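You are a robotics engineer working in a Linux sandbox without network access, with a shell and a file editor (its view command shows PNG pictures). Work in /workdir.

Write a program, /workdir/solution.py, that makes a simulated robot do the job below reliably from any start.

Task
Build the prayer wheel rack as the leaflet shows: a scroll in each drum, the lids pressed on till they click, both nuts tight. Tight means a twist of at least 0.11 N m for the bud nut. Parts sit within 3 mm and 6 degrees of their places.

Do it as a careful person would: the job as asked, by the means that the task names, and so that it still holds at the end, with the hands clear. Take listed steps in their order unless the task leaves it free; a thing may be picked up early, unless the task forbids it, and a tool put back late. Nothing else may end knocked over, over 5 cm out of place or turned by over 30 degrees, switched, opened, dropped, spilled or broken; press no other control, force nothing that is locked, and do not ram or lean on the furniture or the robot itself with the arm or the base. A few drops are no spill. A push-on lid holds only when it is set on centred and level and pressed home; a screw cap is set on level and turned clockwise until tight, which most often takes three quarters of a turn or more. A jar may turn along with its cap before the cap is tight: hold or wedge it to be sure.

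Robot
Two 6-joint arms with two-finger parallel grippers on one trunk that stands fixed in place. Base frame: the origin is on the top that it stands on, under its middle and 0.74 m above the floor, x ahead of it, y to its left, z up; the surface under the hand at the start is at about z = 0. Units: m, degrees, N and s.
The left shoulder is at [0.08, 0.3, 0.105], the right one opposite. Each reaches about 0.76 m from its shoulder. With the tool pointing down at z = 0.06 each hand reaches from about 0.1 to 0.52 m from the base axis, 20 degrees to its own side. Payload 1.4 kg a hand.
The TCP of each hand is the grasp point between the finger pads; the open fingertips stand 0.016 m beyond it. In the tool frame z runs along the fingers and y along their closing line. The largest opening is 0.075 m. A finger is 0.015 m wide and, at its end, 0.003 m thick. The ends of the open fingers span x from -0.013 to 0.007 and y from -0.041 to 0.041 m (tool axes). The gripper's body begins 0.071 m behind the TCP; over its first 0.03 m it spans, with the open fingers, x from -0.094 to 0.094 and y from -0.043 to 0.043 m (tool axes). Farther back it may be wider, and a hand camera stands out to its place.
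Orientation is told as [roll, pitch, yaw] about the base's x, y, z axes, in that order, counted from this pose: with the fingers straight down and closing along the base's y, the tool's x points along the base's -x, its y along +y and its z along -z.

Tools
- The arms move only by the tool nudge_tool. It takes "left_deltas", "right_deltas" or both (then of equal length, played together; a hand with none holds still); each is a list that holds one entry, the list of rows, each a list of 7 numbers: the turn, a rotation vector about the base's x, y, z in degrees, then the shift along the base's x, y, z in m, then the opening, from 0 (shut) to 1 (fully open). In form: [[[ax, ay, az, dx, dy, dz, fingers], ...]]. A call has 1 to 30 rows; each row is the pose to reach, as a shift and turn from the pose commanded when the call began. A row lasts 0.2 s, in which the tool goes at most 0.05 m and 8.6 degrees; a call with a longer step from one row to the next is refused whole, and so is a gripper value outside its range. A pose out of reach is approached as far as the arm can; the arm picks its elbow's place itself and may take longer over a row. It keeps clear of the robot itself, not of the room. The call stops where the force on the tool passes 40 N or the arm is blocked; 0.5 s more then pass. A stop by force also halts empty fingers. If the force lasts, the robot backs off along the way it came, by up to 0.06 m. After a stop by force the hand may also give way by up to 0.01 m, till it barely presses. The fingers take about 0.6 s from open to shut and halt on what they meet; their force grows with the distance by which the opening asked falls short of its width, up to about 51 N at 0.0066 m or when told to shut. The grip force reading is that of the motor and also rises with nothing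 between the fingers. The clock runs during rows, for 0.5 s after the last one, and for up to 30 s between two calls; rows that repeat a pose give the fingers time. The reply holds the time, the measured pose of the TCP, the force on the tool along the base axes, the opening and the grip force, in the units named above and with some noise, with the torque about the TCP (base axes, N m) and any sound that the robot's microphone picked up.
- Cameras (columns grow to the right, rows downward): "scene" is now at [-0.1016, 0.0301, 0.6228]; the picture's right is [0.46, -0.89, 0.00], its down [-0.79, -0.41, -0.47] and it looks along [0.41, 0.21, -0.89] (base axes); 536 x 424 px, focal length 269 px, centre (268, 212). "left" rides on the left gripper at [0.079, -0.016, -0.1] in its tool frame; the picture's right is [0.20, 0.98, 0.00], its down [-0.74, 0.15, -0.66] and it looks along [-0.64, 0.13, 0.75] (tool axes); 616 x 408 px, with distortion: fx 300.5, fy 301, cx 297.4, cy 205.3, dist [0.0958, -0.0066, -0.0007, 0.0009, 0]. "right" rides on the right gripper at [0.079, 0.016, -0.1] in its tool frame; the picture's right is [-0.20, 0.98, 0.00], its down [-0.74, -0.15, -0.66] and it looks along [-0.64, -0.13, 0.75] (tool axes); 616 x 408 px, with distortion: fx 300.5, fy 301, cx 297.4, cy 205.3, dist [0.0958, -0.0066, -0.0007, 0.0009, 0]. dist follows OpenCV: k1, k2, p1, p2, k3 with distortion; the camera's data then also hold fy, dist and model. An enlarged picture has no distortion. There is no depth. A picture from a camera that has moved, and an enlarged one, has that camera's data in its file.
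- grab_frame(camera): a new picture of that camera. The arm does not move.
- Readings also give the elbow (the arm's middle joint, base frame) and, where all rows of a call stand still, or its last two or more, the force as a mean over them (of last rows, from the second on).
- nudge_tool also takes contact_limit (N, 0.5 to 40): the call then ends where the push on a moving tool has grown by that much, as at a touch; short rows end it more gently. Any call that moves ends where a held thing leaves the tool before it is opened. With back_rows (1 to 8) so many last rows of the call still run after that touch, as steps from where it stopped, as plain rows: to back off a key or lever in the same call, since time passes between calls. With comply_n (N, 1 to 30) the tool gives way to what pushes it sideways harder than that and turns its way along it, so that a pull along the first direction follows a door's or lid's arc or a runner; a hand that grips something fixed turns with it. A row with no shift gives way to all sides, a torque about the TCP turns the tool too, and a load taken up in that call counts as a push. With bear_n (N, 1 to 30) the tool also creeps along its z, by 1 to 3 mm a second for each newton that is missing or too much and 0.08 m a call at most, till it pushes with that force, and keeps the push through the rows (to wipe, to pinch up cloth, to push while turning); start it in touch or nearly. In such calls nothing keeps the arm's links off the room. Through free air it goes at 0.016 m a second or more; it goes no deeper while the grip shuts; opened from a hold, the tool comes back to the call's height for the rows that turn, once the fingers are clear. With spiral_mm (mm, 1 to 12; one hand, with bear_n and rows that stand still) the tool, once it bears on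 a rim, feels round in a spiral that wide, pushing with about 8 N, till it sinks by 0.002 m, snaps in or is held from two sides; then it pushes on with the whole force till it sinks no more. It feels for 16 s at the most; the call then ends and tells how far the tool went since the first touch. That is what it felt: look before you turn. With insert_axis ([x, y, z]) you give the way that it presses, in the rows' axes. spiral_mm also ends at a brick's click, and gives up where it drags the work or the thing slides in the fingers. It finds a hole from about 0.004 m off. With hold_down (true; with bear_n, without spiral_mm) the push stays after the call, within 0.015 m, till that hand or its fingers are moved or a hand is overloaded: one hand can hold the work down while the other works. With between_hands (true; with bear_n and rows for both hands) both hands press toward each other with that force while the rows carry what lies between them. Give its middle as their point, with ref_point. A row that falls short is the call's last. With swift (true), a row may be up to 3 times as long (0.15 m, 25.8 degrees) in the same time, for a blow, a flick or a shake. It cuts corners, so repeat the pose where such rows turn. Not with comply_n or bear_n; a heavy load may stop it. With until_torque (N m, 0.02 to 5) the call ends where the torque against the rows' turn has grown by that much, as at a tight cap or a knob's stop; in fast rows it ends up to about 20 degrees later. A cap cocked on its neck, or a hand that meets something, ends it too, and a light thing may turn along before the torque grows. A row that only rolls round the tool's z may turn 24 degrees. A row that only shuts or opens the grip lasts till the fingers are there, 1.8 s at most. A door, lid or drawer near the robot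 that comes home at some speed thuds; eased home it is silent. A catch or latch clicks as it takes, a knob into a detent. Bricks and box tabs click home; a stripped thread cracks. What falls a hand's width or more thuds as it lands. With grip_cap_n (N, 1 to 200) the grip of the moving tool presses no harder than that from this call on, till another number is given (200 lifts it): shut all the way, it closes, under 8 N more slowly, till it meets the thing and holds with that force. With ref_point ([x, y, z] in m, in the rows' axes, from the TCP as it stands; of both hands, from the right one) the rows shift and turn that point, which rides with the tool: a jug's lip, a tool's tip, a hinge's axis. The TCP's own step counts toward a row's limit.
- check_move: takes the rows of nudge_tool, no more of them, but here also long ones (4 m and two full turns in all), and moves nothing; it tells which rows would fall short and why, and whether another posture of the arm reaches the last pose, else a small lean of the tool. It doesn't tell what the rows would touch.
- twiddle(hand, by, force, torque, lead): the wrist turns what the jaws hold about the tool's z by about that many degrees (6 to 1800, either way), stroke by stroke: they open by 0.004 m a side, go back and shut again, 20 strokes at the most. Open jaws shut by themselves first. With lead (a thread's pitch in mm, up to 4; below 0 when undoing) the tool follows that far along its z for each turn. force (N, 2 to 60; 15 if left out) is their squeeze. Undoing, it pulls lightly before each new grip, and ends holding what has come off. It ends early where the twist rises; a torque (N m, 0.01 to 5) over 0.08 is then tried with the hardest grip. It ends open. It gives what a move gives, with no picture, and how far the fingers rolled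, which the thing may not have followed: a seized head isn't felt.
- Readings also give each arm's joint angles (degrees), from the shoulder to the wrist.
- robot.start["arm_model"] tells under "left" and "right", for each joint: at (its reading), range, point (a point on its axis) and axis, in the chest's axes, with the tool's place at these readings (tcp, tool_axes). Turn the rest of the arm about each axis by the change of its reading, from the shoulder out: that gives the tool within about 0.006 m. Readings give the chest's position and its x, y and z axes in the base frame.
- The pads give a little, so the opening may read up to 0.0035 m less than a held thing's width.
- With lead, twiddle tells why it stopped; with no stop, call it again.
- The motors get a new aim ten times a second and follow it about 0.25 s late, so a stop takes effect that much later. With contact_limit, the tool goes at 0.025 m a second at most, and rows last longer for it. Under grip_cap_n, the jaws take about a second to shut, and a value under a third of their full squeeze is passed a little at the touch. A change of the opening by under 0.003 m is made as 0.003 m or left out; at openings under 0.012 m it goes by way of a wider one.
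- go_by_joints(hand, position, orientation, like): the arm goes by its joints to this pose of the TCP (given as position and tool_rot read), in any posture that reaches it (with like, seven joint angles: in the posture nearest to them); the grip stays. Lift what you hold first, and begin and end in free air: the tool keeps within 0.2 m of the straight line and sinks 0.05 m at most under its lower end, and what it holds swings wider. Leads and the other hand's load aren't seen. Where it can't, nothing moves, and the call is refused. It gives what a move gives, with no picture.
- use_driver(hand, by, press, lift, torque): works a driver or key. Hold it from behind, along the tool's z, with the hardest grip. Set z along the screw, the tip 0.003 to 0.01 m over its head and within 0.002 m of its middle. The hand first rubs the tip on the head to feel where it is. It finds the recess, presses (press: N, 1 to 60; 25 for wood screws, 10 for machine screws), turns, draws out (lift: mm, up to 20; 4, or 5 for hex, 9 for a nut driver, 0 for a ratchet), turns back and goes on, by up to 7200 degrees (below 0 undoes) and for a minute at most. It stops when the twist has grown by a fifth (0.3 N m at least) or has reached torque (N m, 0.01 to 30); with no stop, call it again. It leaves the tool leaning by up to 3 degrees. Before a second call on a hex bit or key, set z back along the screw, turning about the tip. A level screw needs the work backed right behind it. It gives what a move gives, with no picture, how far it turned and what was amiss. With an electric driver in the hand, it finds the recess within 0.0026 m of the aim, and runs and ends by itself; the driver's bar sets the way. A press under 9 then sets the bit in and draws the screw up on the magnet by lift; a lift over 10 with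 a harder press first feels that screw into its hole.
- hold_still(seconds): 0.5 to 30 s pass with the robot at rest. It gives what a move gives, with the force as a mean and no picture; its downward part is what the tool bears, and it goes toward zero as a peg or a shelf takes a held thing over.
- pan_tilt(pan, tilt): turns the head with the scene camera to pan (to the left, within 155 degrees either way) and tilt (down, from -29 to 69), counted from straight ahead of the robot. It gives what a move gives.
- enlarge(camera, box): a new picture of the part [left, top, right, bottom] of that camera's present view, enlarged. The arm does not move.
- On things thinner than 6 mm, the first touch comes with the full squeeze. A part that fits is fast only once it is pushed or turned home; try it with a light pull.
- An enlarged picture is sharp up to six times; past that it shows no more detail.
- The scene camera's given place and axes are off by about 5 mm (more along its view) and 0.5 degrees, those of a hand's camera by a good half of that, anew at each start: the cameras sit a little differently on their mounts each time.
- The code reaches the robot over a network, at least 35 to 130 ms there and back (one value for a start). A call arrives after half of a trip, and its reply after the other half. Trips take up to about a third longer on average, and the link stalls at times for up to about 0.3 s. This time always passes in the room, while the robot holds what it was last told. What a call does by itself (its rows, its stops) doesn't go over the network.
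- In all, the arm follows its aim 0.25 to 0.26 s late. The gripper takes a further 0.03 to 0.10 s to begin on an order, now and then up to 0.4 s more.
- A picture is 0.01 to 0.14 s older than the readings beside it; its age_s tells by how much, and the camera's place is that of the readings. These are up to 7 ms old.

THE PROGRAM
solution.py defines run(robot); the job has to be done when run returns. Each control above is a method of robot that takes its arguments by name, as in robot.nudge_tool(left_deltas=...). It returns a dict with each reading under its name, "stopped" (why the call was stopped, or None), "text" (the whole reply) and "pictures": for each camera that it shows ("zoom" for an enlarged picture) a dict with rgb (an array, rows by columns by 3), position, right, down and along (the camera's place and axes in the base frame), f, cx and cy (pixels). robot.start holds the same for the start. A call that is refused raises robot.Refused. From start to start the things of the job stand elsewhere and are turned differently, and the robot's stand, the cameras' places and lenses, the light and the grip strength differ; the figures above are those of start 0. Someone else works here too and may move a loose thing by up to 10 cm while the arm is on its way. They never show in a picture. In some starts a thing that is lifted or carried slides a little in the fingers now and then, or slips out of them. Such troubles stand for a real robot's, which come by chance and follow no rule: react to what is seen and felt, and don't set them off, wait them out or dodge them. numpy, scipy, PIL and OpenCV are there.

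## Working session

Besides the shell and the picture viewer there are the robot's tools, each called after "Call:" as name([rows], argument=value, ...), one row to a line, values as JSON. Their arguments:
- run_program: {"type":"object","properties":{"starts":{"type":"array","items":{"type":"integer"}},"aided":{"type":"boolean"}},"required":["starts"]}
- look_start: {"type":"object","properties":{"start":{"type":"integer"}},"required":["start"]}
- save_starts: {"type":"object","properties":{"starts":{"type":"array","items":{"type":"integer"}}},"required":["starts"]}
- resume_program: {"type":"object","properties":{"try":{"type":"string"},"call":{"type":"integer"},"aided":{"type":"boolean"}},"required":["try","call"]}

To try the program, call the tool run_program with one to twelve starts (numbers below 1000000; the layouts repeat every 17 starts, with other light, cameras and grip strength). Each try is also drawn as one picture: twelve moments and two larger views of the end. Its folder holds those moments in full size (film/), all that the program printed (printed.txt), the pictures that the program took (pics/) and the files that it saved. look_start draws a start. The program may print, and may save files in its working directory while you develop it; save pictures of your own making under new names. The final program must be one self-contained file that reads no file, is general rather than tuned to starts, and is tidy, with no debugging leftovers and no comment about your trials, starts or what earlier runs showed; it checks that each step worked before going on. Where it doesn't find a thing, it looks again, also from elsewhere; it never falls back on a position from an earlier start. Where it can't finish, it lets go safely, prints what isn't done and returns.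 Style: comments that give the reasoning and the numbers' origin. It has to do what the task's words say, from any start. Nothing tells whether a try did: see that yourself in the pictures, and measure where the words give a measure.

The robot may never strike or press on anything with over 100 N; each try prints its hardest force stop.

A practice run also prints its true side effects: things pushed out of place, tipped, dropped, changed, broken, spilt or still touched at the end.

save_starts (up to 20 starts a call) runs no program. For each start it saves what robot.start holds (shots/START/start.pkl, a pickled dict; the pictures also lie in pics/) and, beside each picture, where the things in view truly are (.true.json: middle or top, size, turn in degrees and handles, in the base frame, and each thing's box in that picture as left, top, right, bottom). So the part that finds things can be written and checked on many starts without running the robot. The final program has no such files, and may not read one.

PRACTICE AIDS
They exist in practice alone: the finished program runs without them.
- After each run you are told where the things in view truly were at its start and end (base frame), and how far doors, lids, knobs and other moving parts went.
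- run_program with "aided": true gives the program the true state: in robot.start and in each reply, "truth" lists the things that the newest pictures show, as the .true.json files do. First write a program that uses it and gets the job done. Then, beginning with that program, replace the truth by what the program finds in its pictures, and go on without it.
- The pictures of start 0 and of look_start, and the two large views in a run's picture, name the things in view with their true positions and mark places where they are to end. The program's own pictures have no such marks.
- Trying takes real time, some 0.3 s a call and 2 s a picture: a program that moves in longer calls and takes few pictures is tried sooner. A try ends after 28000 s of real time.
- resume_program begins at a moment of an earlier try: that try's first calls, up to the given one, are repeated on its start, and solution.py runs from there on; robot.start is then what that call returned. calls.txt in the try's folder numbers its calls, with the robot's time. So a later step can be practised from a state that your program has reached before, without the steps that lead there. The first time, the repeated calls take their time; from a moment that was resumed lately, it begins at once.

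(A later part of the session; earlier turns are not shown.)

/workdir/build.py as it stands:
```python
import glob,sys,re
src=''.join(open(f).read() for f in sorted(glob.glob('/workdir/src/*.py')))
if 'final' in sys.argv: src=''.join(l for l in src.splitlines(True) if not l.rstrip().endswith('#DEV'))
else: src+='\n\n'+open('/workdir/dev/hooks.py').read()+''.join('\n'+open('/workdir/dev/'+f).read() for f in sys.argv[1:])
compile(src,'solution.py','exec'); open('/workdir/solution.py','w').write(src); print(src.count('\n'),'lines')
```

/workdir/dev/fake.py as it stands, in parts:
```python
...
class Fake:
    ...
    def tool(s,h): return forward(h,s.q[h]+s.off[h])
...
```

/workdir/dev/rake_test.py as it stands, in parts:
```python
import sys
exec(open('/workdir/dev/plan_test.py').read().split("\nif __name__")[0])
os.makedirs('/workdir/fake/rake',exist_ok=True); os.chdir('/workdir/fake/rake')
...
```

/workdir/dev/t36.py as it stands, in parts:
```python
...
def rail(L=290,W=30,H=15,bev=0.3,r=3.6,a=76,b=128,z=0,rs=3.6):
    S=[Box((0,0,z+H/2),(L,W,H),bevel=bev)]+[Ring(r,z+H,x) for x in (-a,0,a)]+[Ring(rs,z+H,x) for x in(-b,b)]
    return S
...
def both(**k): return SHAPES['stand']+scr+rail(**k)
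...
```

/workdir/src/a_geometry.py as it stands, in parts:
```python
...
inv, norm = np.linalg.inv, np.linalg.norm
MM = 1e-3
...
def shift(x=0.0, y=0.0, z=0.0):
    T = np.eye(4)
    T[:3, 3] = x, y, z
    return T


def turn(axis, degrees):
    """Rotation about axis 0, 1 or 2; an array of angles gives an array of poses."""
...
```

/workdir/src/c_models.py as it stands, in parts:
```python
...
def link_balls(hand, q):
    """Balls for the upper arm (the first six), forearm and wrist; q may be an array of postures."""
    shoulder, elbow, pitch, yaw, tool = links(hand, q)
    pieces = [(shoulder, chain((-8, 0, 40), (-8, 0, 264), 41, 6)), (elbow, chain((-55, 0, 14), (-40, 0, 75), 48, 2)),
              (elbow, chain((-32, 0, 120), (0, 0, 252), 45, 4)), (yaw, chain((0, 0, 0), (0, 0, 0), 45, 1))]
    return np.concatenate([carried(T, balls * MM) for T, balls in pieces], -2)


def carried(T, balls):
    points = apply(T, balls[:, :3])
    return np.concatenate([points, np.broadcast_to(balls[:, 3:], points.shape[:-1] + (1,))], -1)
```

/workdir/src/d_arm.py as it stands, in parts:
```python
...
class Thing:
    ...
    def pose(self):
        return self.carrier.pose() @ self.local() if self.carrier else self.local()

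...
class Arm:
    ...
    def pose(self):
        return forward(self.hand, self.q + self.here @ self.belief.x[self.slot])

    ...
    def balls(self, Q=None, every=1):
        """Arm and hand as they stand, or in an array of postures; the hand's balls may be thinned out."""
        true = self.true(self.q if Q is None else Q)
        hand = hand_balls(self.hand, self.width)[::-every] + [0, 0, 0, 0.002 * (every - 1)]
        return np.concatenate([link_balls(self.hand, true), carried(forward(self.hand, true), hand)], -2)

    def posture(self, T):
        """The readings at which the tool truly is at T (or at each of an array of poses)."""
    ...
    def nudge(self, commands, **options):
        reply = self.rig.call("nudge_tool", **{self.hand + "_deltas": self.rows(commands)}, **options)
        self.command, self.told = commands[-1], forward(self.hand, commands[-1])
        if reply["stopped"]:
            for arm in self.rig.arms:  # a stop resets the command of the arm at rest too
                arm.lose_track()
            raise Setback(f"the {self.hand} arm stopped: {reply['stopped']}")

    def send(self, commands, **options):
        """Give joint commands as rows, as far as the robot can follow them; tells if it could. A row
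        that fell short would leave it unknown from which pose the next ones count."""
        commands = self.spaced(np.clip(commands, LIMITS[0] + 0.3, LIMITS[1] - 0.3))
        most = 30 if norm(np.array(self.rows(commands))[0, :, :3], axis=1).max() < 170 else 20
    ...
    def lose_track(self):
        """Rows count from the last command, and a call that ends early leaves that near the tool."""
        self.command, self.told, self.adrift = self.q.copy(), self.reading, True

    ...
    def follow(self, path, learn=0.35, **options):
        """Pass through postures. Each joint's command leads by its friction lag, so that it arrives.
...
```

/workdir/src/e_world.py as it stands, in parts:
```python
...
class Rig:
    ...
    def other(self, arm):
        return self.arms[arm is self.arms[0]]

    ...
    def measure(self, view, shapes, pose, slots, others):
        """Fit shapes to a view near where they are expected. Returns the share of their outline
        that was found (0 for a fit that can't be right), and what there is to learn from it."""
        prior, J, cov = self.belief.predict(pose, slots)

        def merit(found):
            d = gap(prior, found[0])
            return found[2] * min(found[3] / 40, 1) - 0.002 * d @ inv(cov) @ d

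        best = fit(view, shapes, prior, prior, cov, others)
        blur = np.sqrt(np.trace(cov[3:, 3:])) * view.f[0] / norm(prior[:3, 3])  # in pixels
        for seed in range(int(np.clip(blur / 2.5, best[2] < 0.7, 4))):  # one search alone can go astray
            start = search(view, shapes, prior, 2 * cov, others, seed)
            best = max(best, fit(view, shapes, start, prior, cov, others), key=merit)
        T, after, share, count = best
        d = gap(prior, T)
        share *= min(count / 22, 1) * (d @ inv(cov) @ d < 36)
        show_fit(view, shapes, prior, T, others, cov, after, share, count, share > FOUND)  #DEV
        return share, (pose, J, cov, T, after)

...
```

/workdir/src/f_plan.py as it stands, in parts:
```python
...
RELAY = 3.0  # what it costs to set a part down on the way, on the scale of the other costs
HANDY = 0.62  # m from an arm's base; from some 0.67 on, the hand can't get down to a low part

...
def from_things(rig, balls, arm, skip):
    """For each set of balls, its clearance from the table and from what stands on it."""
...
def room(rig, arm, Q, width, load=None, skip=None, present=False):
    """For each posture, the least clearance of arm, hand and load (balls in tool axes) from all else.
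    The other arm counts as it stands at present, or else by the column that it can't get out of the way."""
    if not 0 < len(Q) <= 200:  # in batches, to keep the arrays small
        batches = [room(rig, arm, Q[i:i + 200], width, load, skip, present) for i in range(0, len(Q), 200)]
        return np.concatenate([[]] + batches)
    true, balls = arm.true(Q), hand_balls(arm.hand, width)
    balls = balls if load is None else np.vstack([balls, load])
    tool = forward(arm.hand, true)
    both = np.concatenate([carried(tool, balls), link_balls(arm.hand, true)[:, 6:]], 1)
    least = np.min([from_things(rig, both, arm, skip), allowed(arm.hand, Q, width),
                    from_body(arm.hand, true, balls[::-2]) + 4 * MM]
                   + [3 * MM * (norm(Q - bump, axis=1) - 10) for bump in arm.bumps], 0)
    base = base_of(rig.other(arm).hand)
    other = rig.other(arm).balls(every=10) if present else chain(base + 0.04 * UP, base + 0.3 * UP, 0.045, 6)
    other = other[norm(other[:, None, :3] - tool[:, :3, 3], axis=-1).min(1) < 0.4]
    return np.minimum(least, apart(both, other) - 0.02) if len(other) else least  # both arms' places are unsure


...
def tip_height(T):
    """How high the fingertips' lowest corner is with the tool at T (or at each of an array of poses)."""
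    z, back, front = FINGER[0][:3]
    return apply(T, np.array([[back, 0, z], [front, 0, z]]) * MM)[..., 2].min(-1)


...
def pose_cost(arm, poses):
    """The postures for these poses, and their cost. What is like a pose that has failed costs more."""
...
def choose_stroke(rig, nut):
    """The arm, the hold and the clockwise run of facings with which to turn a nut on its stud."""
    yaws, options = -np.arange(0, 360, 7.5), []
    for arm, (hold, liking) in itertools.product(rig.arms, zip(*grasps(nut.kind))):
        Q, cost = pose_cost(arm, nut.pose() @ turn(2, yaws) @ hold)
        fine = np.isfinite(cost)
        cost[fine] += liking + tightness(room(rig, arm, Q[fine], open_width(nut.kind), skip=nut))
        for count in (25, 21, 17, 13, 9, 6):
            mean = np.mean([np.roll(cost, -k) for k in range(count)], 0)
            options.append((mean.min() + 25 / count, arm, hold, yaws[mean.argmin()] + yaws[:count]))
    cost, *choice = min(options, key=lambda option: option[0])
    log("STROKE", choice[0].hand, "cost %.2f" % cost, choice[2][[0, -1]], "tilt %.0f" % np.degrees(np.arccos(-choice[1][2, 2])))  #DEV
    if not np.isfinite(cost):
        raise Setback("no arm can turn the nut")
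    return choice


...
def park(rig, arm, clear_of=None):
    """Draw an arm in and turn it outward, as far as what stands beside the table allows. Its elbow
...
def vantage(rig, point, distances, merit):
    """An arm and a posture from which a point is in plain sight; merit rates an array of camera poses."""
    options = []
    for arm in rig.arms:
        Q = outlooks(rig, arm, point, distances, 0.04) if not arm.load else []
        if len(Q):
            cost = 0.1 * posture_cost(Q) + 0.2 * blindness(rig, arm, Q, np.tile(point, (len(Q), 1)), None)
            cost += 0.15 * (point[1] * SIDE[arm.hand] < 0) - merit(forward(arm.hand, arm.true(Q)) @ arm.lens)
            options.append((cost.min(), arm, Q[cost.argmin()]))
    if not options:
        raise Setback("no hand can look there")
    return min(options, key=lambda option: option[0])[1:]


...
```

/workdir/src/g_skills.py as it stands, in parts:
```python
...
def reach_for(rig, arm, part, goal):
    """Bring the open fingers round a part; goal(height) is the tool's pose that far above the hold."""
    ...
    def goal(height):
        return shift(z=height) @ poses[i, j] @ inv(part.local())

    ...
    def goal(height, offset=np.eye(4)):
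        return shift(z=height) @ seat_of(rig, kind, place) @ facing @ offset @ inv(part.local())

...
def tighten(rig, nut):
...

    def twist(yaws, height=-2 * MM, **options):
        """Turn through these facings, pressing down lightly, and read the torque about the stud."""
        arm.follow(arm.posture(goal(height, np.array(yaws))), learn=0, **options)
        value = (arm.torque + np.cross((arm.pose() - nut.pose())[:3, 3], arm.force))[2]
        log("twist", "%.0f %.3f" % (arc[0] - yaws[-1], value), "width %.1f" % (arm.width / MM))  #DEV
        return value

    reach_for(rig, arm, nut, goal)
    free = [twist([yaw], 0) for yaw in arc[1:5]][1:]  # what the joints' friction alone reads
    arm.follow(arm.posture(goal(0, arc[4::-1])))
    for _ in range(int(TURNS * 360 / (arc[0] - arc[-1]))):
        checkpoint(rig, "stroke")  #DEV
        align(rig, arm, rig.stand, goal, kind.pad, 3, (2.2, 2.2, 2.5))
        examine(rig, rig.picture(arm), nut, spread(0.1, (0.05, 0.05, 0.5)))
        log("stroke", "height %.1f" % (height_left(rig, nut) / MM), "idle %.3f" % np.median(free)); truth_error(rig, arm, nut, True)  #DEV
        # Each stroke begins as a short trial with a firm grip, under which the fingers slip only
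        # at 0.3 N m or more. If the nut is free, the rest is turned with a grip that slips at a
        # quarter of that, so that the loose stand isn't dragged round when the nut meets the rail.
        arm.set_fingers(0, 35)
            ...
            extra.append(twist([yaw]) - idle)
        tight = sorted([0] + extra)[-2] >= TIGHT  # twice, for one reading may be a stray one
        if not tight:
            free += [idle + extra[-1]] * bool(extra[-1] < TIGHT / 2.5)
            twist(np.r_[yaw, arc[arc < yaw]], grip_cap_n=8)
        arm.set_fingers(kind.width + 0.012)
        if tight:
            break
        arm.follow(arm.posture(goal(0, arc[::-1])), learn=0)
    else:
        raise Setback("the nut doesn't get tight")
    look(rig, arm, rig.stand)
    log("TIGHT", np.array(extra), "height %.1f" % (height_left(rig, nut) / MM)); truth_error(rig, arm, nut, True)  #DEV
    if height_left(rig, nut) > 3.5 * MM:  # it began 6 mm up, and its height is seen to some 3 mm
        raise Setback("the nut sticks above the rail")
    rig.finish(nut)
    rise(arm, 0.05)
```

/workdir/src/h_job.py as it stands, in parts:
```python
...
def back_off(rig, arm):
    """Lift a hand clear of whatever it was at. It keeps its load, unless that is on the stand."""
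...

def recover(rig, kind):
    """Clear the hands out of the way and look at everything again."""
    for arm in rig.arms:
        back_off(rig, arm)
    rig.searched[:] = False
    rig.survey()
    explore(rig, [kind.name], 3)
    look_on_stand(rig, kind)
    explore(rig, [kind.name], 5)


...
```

View /tmp/o.png

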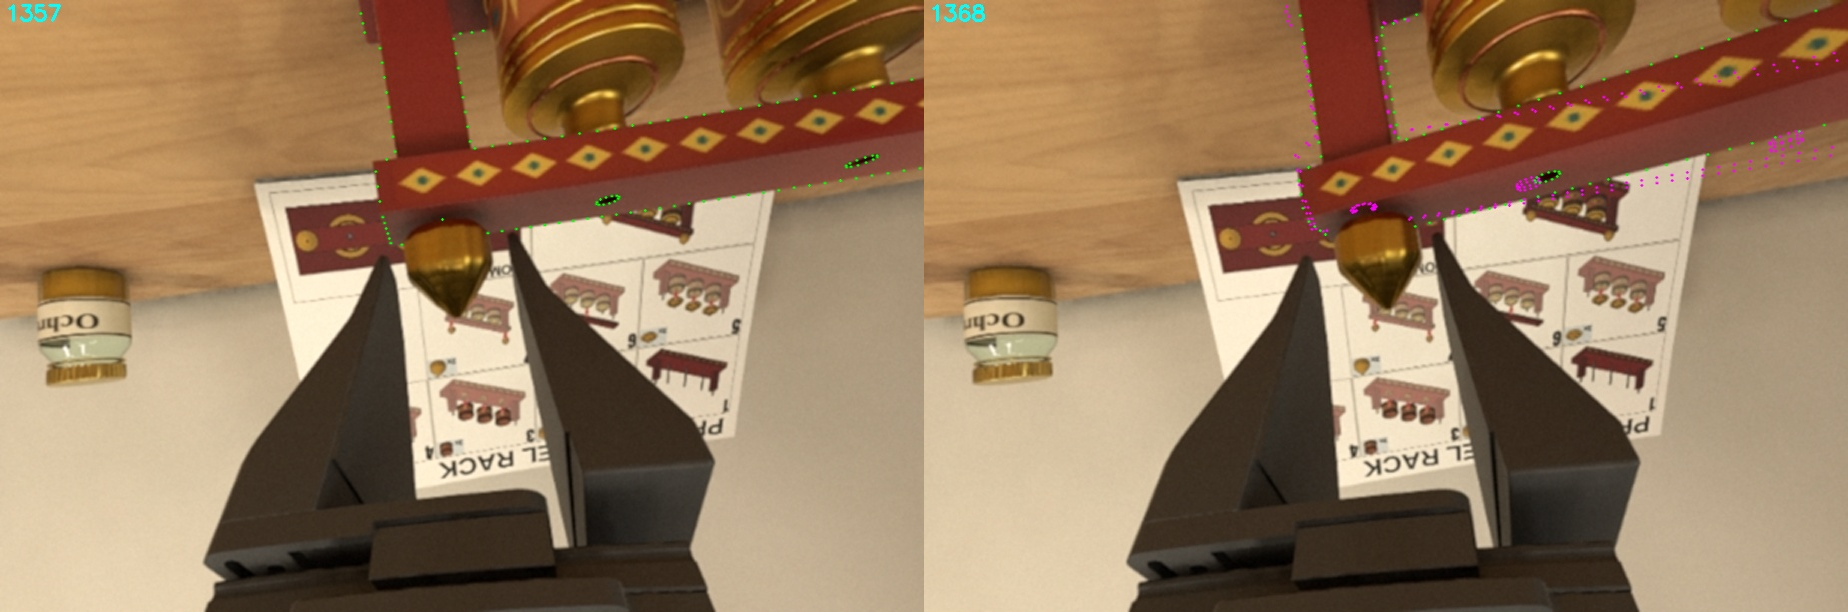

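```bash
cd /workdir; python - <<'E'
import sys; sys.path.insert(0,'/workdir/dev'); from ed import *
sub('g_skills','''    reach_for(rig, arm, nut, goal)
    free = [twist([yaw], 0) for yaw in arc[1:5]][1:]  # what the joints' friction alone reads
    arm.follow(arm.posture(goal(0, arc[4::-1])))
''','''    def turn_back(yaws):
        """The open fingers go back higher up, where their tips can't catch the sides of the rail."""
        heights = np.minimum(np.arange(len(yaws)) / 2, 1) * HOP
        arm.follow(arm.posture(np.array([goal(*row) for row in zip(heights, yaws)][::-1])), learn=0)

    reach_for(rig, arm, nut, goal)
    free = [twist([yaw], HOP) for yaw in arc[1:5]][1:]  # what the joints' friction alone reads
    turn_back(arc[:5])
''')
sub('g_skills','''        arm.follow(arm.posture(goal(0, arc[::-1])), learn=0)
''','''        turn_back(arc)
''')
sub('f_plan','''        Q, cost = pose_cost(arm, nut.pose() @ turn(2, yaws) @ hold)
        fine = np.isfinite(cost)
''','''        poses = nut.pose() @ turn(2, yaws) @ hold
        Q, cost = arm.posture(poses), np.maximum(*(pose_cost(arm, shift(z=z) @ poses)[1] for z in (-HOP, HOP)))
        fine = np.isfinite(cost)
''')
sub('f_plan','''HANDY = 0.62''','''HOP = 8 * MM  # how far the hand rises between the strokes on a nut, and about how far the nut sinks in all
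HANDY = 0.62''')
sub('f_plan','''    both = np.concatenate([carried(tool, balls), link_balls(arm.hand, true)[:, 6:]], 1)
    least = np.min([from_things(rig, both, arm, skip), allowed''','''    both = np.concatenate([link_balls(arm.hand, true), carried(tool, balls)], 1)
    least = np.min([from_things(rig, both[:, 6:], arm, skip), allowed''')
sub('f_plan','''    other = other[norm(other[:, None, :3] - tool[:, :3, 3], axis=-1).min(1) < 0.4]
''','''    other = other[norm(other[:, None, None, :3] - both[:, 5::40, :3], axis=-1).min((1, 2)) < 0.35]
''')
sub('h_job','''        arm.lose_track()
    park(rig, arm)
''','''        arm.lose_track()
    try:
        park(rig, arm)
    except Setback:  # the other arm may have to make way first
        park(rig, rig.other(arm), arm.balls(every=10))
        park(rig, arm)
''')
sub('h_job','''    for arm in rig.arms:
        back_off(rig, arm)
    rig.searched''','''    for arm in lower_first(rig):
        back_off(rig, arm)
    rig.searched''')
sub('h_job','''def recover(rig, kind):''','''def lower_first(rig):
    """The hand that was at work has to leave first, for the other one may be making room for it."""
    return sorted(rig.arms, key=lambda arm: tip_height(arm.pose()))


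def recover(rig, kind):''')
sub('h_job','''    for arm in rig.arms:
        for _ in range(3):''','''    for arm in lower_first(rig):
        for _ in range(3):''')
E
cat dev/x_res.py; ls runs/031_start185/ck | sort -n | tail -5; ./sg 031_start185 290 345 "PLAN|SETBACK|lost|found|fit drum|explore" | cut -c1-170
```

```text
def run(robot):
    rig=resume(robot,'RUN/ck/CALL.pkl.gz')
    build(rig)
    stow(rig); log('FINISHED',rig.done)
392.pkl.gz
397.pkl.gz
428.pkl.gz
434.pkl.gz
439.pkl.gz
 290 240.8 fit drum right OK share 0.75 n 196 maha 0.4 d [0.07 -0. -0. 0.08 0.02 -0.07] sd [0.1125 0.0465 0.0663] f 661 swell -0.27
 290 240.8 put_on drum 0 facing 19 drop 0.0 cost 0.23
 294 245.7 fit drum right OK share 0.66 n 196 maha 0.6 d [0.04 0.1 -0. -0.13 0.09 -0.01] sd [0.1627 0.0786 0.1008] f 300 swell -0.40
 295 245.7 fit drum right OK share 0.75 n 196 maha 0.5 d [0.02 -0.06 -0. 0.09 -0.03 0.01] sd [0.0996 0.0449 0.0601] f 659 swell -0.21
 298 248.1 fit drum right OK share 0.60 n 196 maha 0.4 d [0.03 0.08 0. -0.11 0.04 -0.01] sd [0.1598 0.083 0.0974] f 300 swell -0.45
 298 248.1 fit drum right OK share 0.53 n 195 maha 0.6 d [0.7 -1.73 -0.01 0.63 0.48 -0.17] sd [0.282 0.1185 0.1621] f 300 swell -0.53
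 298 248.1 fit drum right OK share 0.54 n 195 maha 0.4 d [1.07 -1.72 -0. 0.72 0.7 -0.2 ] sd [0.281 0.1195 0.1636] f 300 swell -0.52
 299 248.1 fit drum right OK share 0.73 n 196 maha 0.7 d [0.01 -0.08 -0. 0.11 -0.01 0.01] sd [0.0989 0.0457 0.0595] f 659 swell -0.26
 299 248.1 ERR drum view -2.8 lat 0.4 up 0.9 dist 144 | z 2.3 true [388. -192. 146.]
 302 251.3 fit drum right OK share 0.60 n 196 maha 0.5 d [0.02 0.17 0. -0.08 0.04 -0.02] sd [0.1616 0.0803 0.0966] f 300 swell -0.50
 302 251.3 fit drum right OK share 0.60 n 196 maha 0.0 d [0.15 0.23 0. -0.17 0.14 0. ] sd [0.2871 0.1069 0.1531] f 300 swell -0.56
 302 251.3 fit drum right OK share 0.59 n 195 maha 0.0 d [0.2 0.08 0. 0.16 0.18 -0.09] sd [0.2976 0.1086 0.1569] f 300 swell -0.38
 303 251.3 fit drum right OK share 0.73 n 196 maha 0.1 d [0.01 0.01 -0. -0. -0.02 0.02] sd [0.0993 0.0453 0.0593] f 659 swell -0.24
 303 251.3 threaded drum 0 0 [0.32 0.56 -0.13 -1.73 0.23 -6.8 ]
 303 251.3 ERR drum view -3.0 lat 0.4 up 0.7 dist 144 | z 2.3 true [386. -192. 133.]
 307 256.3 fit drum right OK share 0.51 n 206 maha 6.0 d [-0.49 -0.8 0.01 -0.66 -0.36 0.74] sd [0.2651 0.108 0.2043] f 300 swell 0.78
 307 256.3 fit drum right OK share 0.55 n 206 maha 8.0 d [1.69 -1.46 0.01 -2.89 0.02 2.82] sd [0.2727 0.1121 0.1899] f 300 swell -0.55
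 308 256.3 fit drum right OK share 0.45 n 208 maha 9.5 d [0.02 -0.04 0.02 -0.59 0.06 0.76] sd [0.1302 0.062 0.0867] f 680 swell 0.61
 308 256.3 SEATED drum 0 True [0.43 0.8 36.11]
 308 256.3 ERR drum view -1.7 lat -0.3 up 0.3 dist 148 | z 1.2 true [386. -192. 59.]
 310 259.6 PLAN drum [0.0818 -0.0591 0. ] right grasp 5 facing 120 lean 0 cost 0.96 None
 314 265.9 fit drum right BAD share 0.14 n 212 maha 0.6 d [0.05 0.01 0.03 -0.76 -0.9 1.28] sd [0.4517 0.67 0.538 ] f 300 swell -0.02
 314 265.9 fit drum right BAD share 0.15 n 212 maha 0.5 d [0.1 -0.03 0.02 -0.74 -1. 1.41] sd [0.4528 0.6665 0.5349] f 300 swell -0.01
 314 265.9 fit drum right OK share 0.62 n 29 maha 18.6 d [-0.09 0.01 -0.03 164.71 50.36 0.12] sd [1.36 2.26 2.17] f 300 swell -0.53
 314 265.9 fit drum right OK share 0.61 n 26 maha 0.1 d [-0.05 0.08 -0.08 0.23 0.36 -0.58] sd [1.35 2.27 2.16] f 300 swell -0.05
 314 265.9 SETBACK the drum isn't where the move was planned 
 317 269.8 TEXT go_by_joints 
 334 283.0 PLAN drum [0.2463 -0.0085 -0. ] right grasp 5 facing 60 lean 0 cost 0.84 None
 338 291.0 fit drum right BAD share 0.31 n 168 maha 4.2 d [-0.21 0.08 -0.05 -0.79 -8.68 1.1 ] sd [0.3712 0.4129 0.4479] f 300 swell 0.20
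 338 291.0 fit drum right BAD share 0.31 n 167 maha 2.7 d [-0.32 0.23 0.01 -1.16 -9.14 -0.48] sd [0.3712 0.4036 0.4472] f 300 swell 0.28
 338 291.0 fit drum right BAD share 0.32 n 99 maha 1.1 d [0.09 0.07 -0.61 -21.03 -33.13 -0.96] sd [0.4351 0.429 0.5344] f 300 swell -0.07
 338 291.0 lost drum [0.2463 -0.0085 0.024 ]
 338 291.0 SETBACK the drum isn't seen where it was 
 341 294.9 TEXT go_by_joints 
```

```bash
cd /workdir; python - <<'E'
import sys; sys.path.insert(0,'/workdir/dev'); from ed import *
sub('e_world','''        share *= min(count / 22, 1) * (d @ inv(cov) @ d < 36)
''','''        share *= min(count / 22, 1) * (d @ inv(cov) @ d < 36) * (norm(d[3:]) < 0.125)  # things are moved by 0.1 at most
''')
E
./res 031_start185 439; OMP_NUM_THREADS=1 python dev/plan_test.py 15 2 | cut -c1-200
```

```text
2531 lines
15 2 done 15 clock 345 real 31 
```

Call:
resume_program(try="031_start185", call=439, aided=true)

```text
start 185: the program ran to its end; ended at 1253 s after 907 calls; force stops 0; side effects: none; picture: runs/032_start185/film.png
truly, at the start (base frame, m): wheel stand middle [0.386, -0.192, 0.066], turned -45.0 degrees; bearing bush middle [0.193, -0.055, 0.005], turned 122.0 degrees; wheel drum middle [0.121, 0.048, 0.024], turned -47.0 degrees; paper scroll middle [0.005, 0.161, 0.019], turned 179.0 degrees; bearing bush middle [0.323, 0.079, 0.005], turned 7.0 degrees; wheel drum middle [0.079, -0.059, 0.024], turned 157.0 degrees; paper scroll middle [0.355, -0.483, 0.019], turned -104.0 degrees; bearing bush middle [0.176, -0.128, 0.005], turned -146.0 degrees; wheel drum middle [0.659, -0.18, 0.024], turned -155.0 degrees; paper scroll middle [0.627, -0.549, 0.019], turned -25.0 degrees; top rail middle [0.28, -0.303,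 0.008], turned -18.0 degrees; drum lid middle [0.242, -0.019, 0.013], turned -51.0 degrees; drum lid middle [0.403, -0.039, 0.013], turned 99.0 degrees; drum lid middle [0.536, -0.389, 0.013], turned 148.0 degrees; bud nut middle [0.313, 0.02, 0.014], turned -55.0 degrees; bud nut middle [0.567, -0.316, 0.014], turned -97.0 degrees
truly, at the end (base frame, m): wheel stand middle [0.386, -0.192, 0.066], turned -45.0 degrees; bearing bush middle [0.332, -0.138, 0.031], turned -1.0 degrees; wheel drum middle [0.386, -0.193, 0.059], turned 87.0 degrees; wheel drum middle [0.333, -0.139, 0.059], turned -140.0 degrees; top rail middle [0.387, -0.191, 0.114], turned -45.0 degrees; drum lid middle [0.333, -0.139, 0.09], turned -71.0 degrees; bud nut middle [0.295, -0.102, 0.135], turned -101.0 degrees; lid middle [0.194, 0.421, 0.065], turned -45.0 degrees; beeswax tin middle [0.194, 0.421, 0.035], turned -45.0 degrees
scroll: the scroll isn't where the move was planned
```

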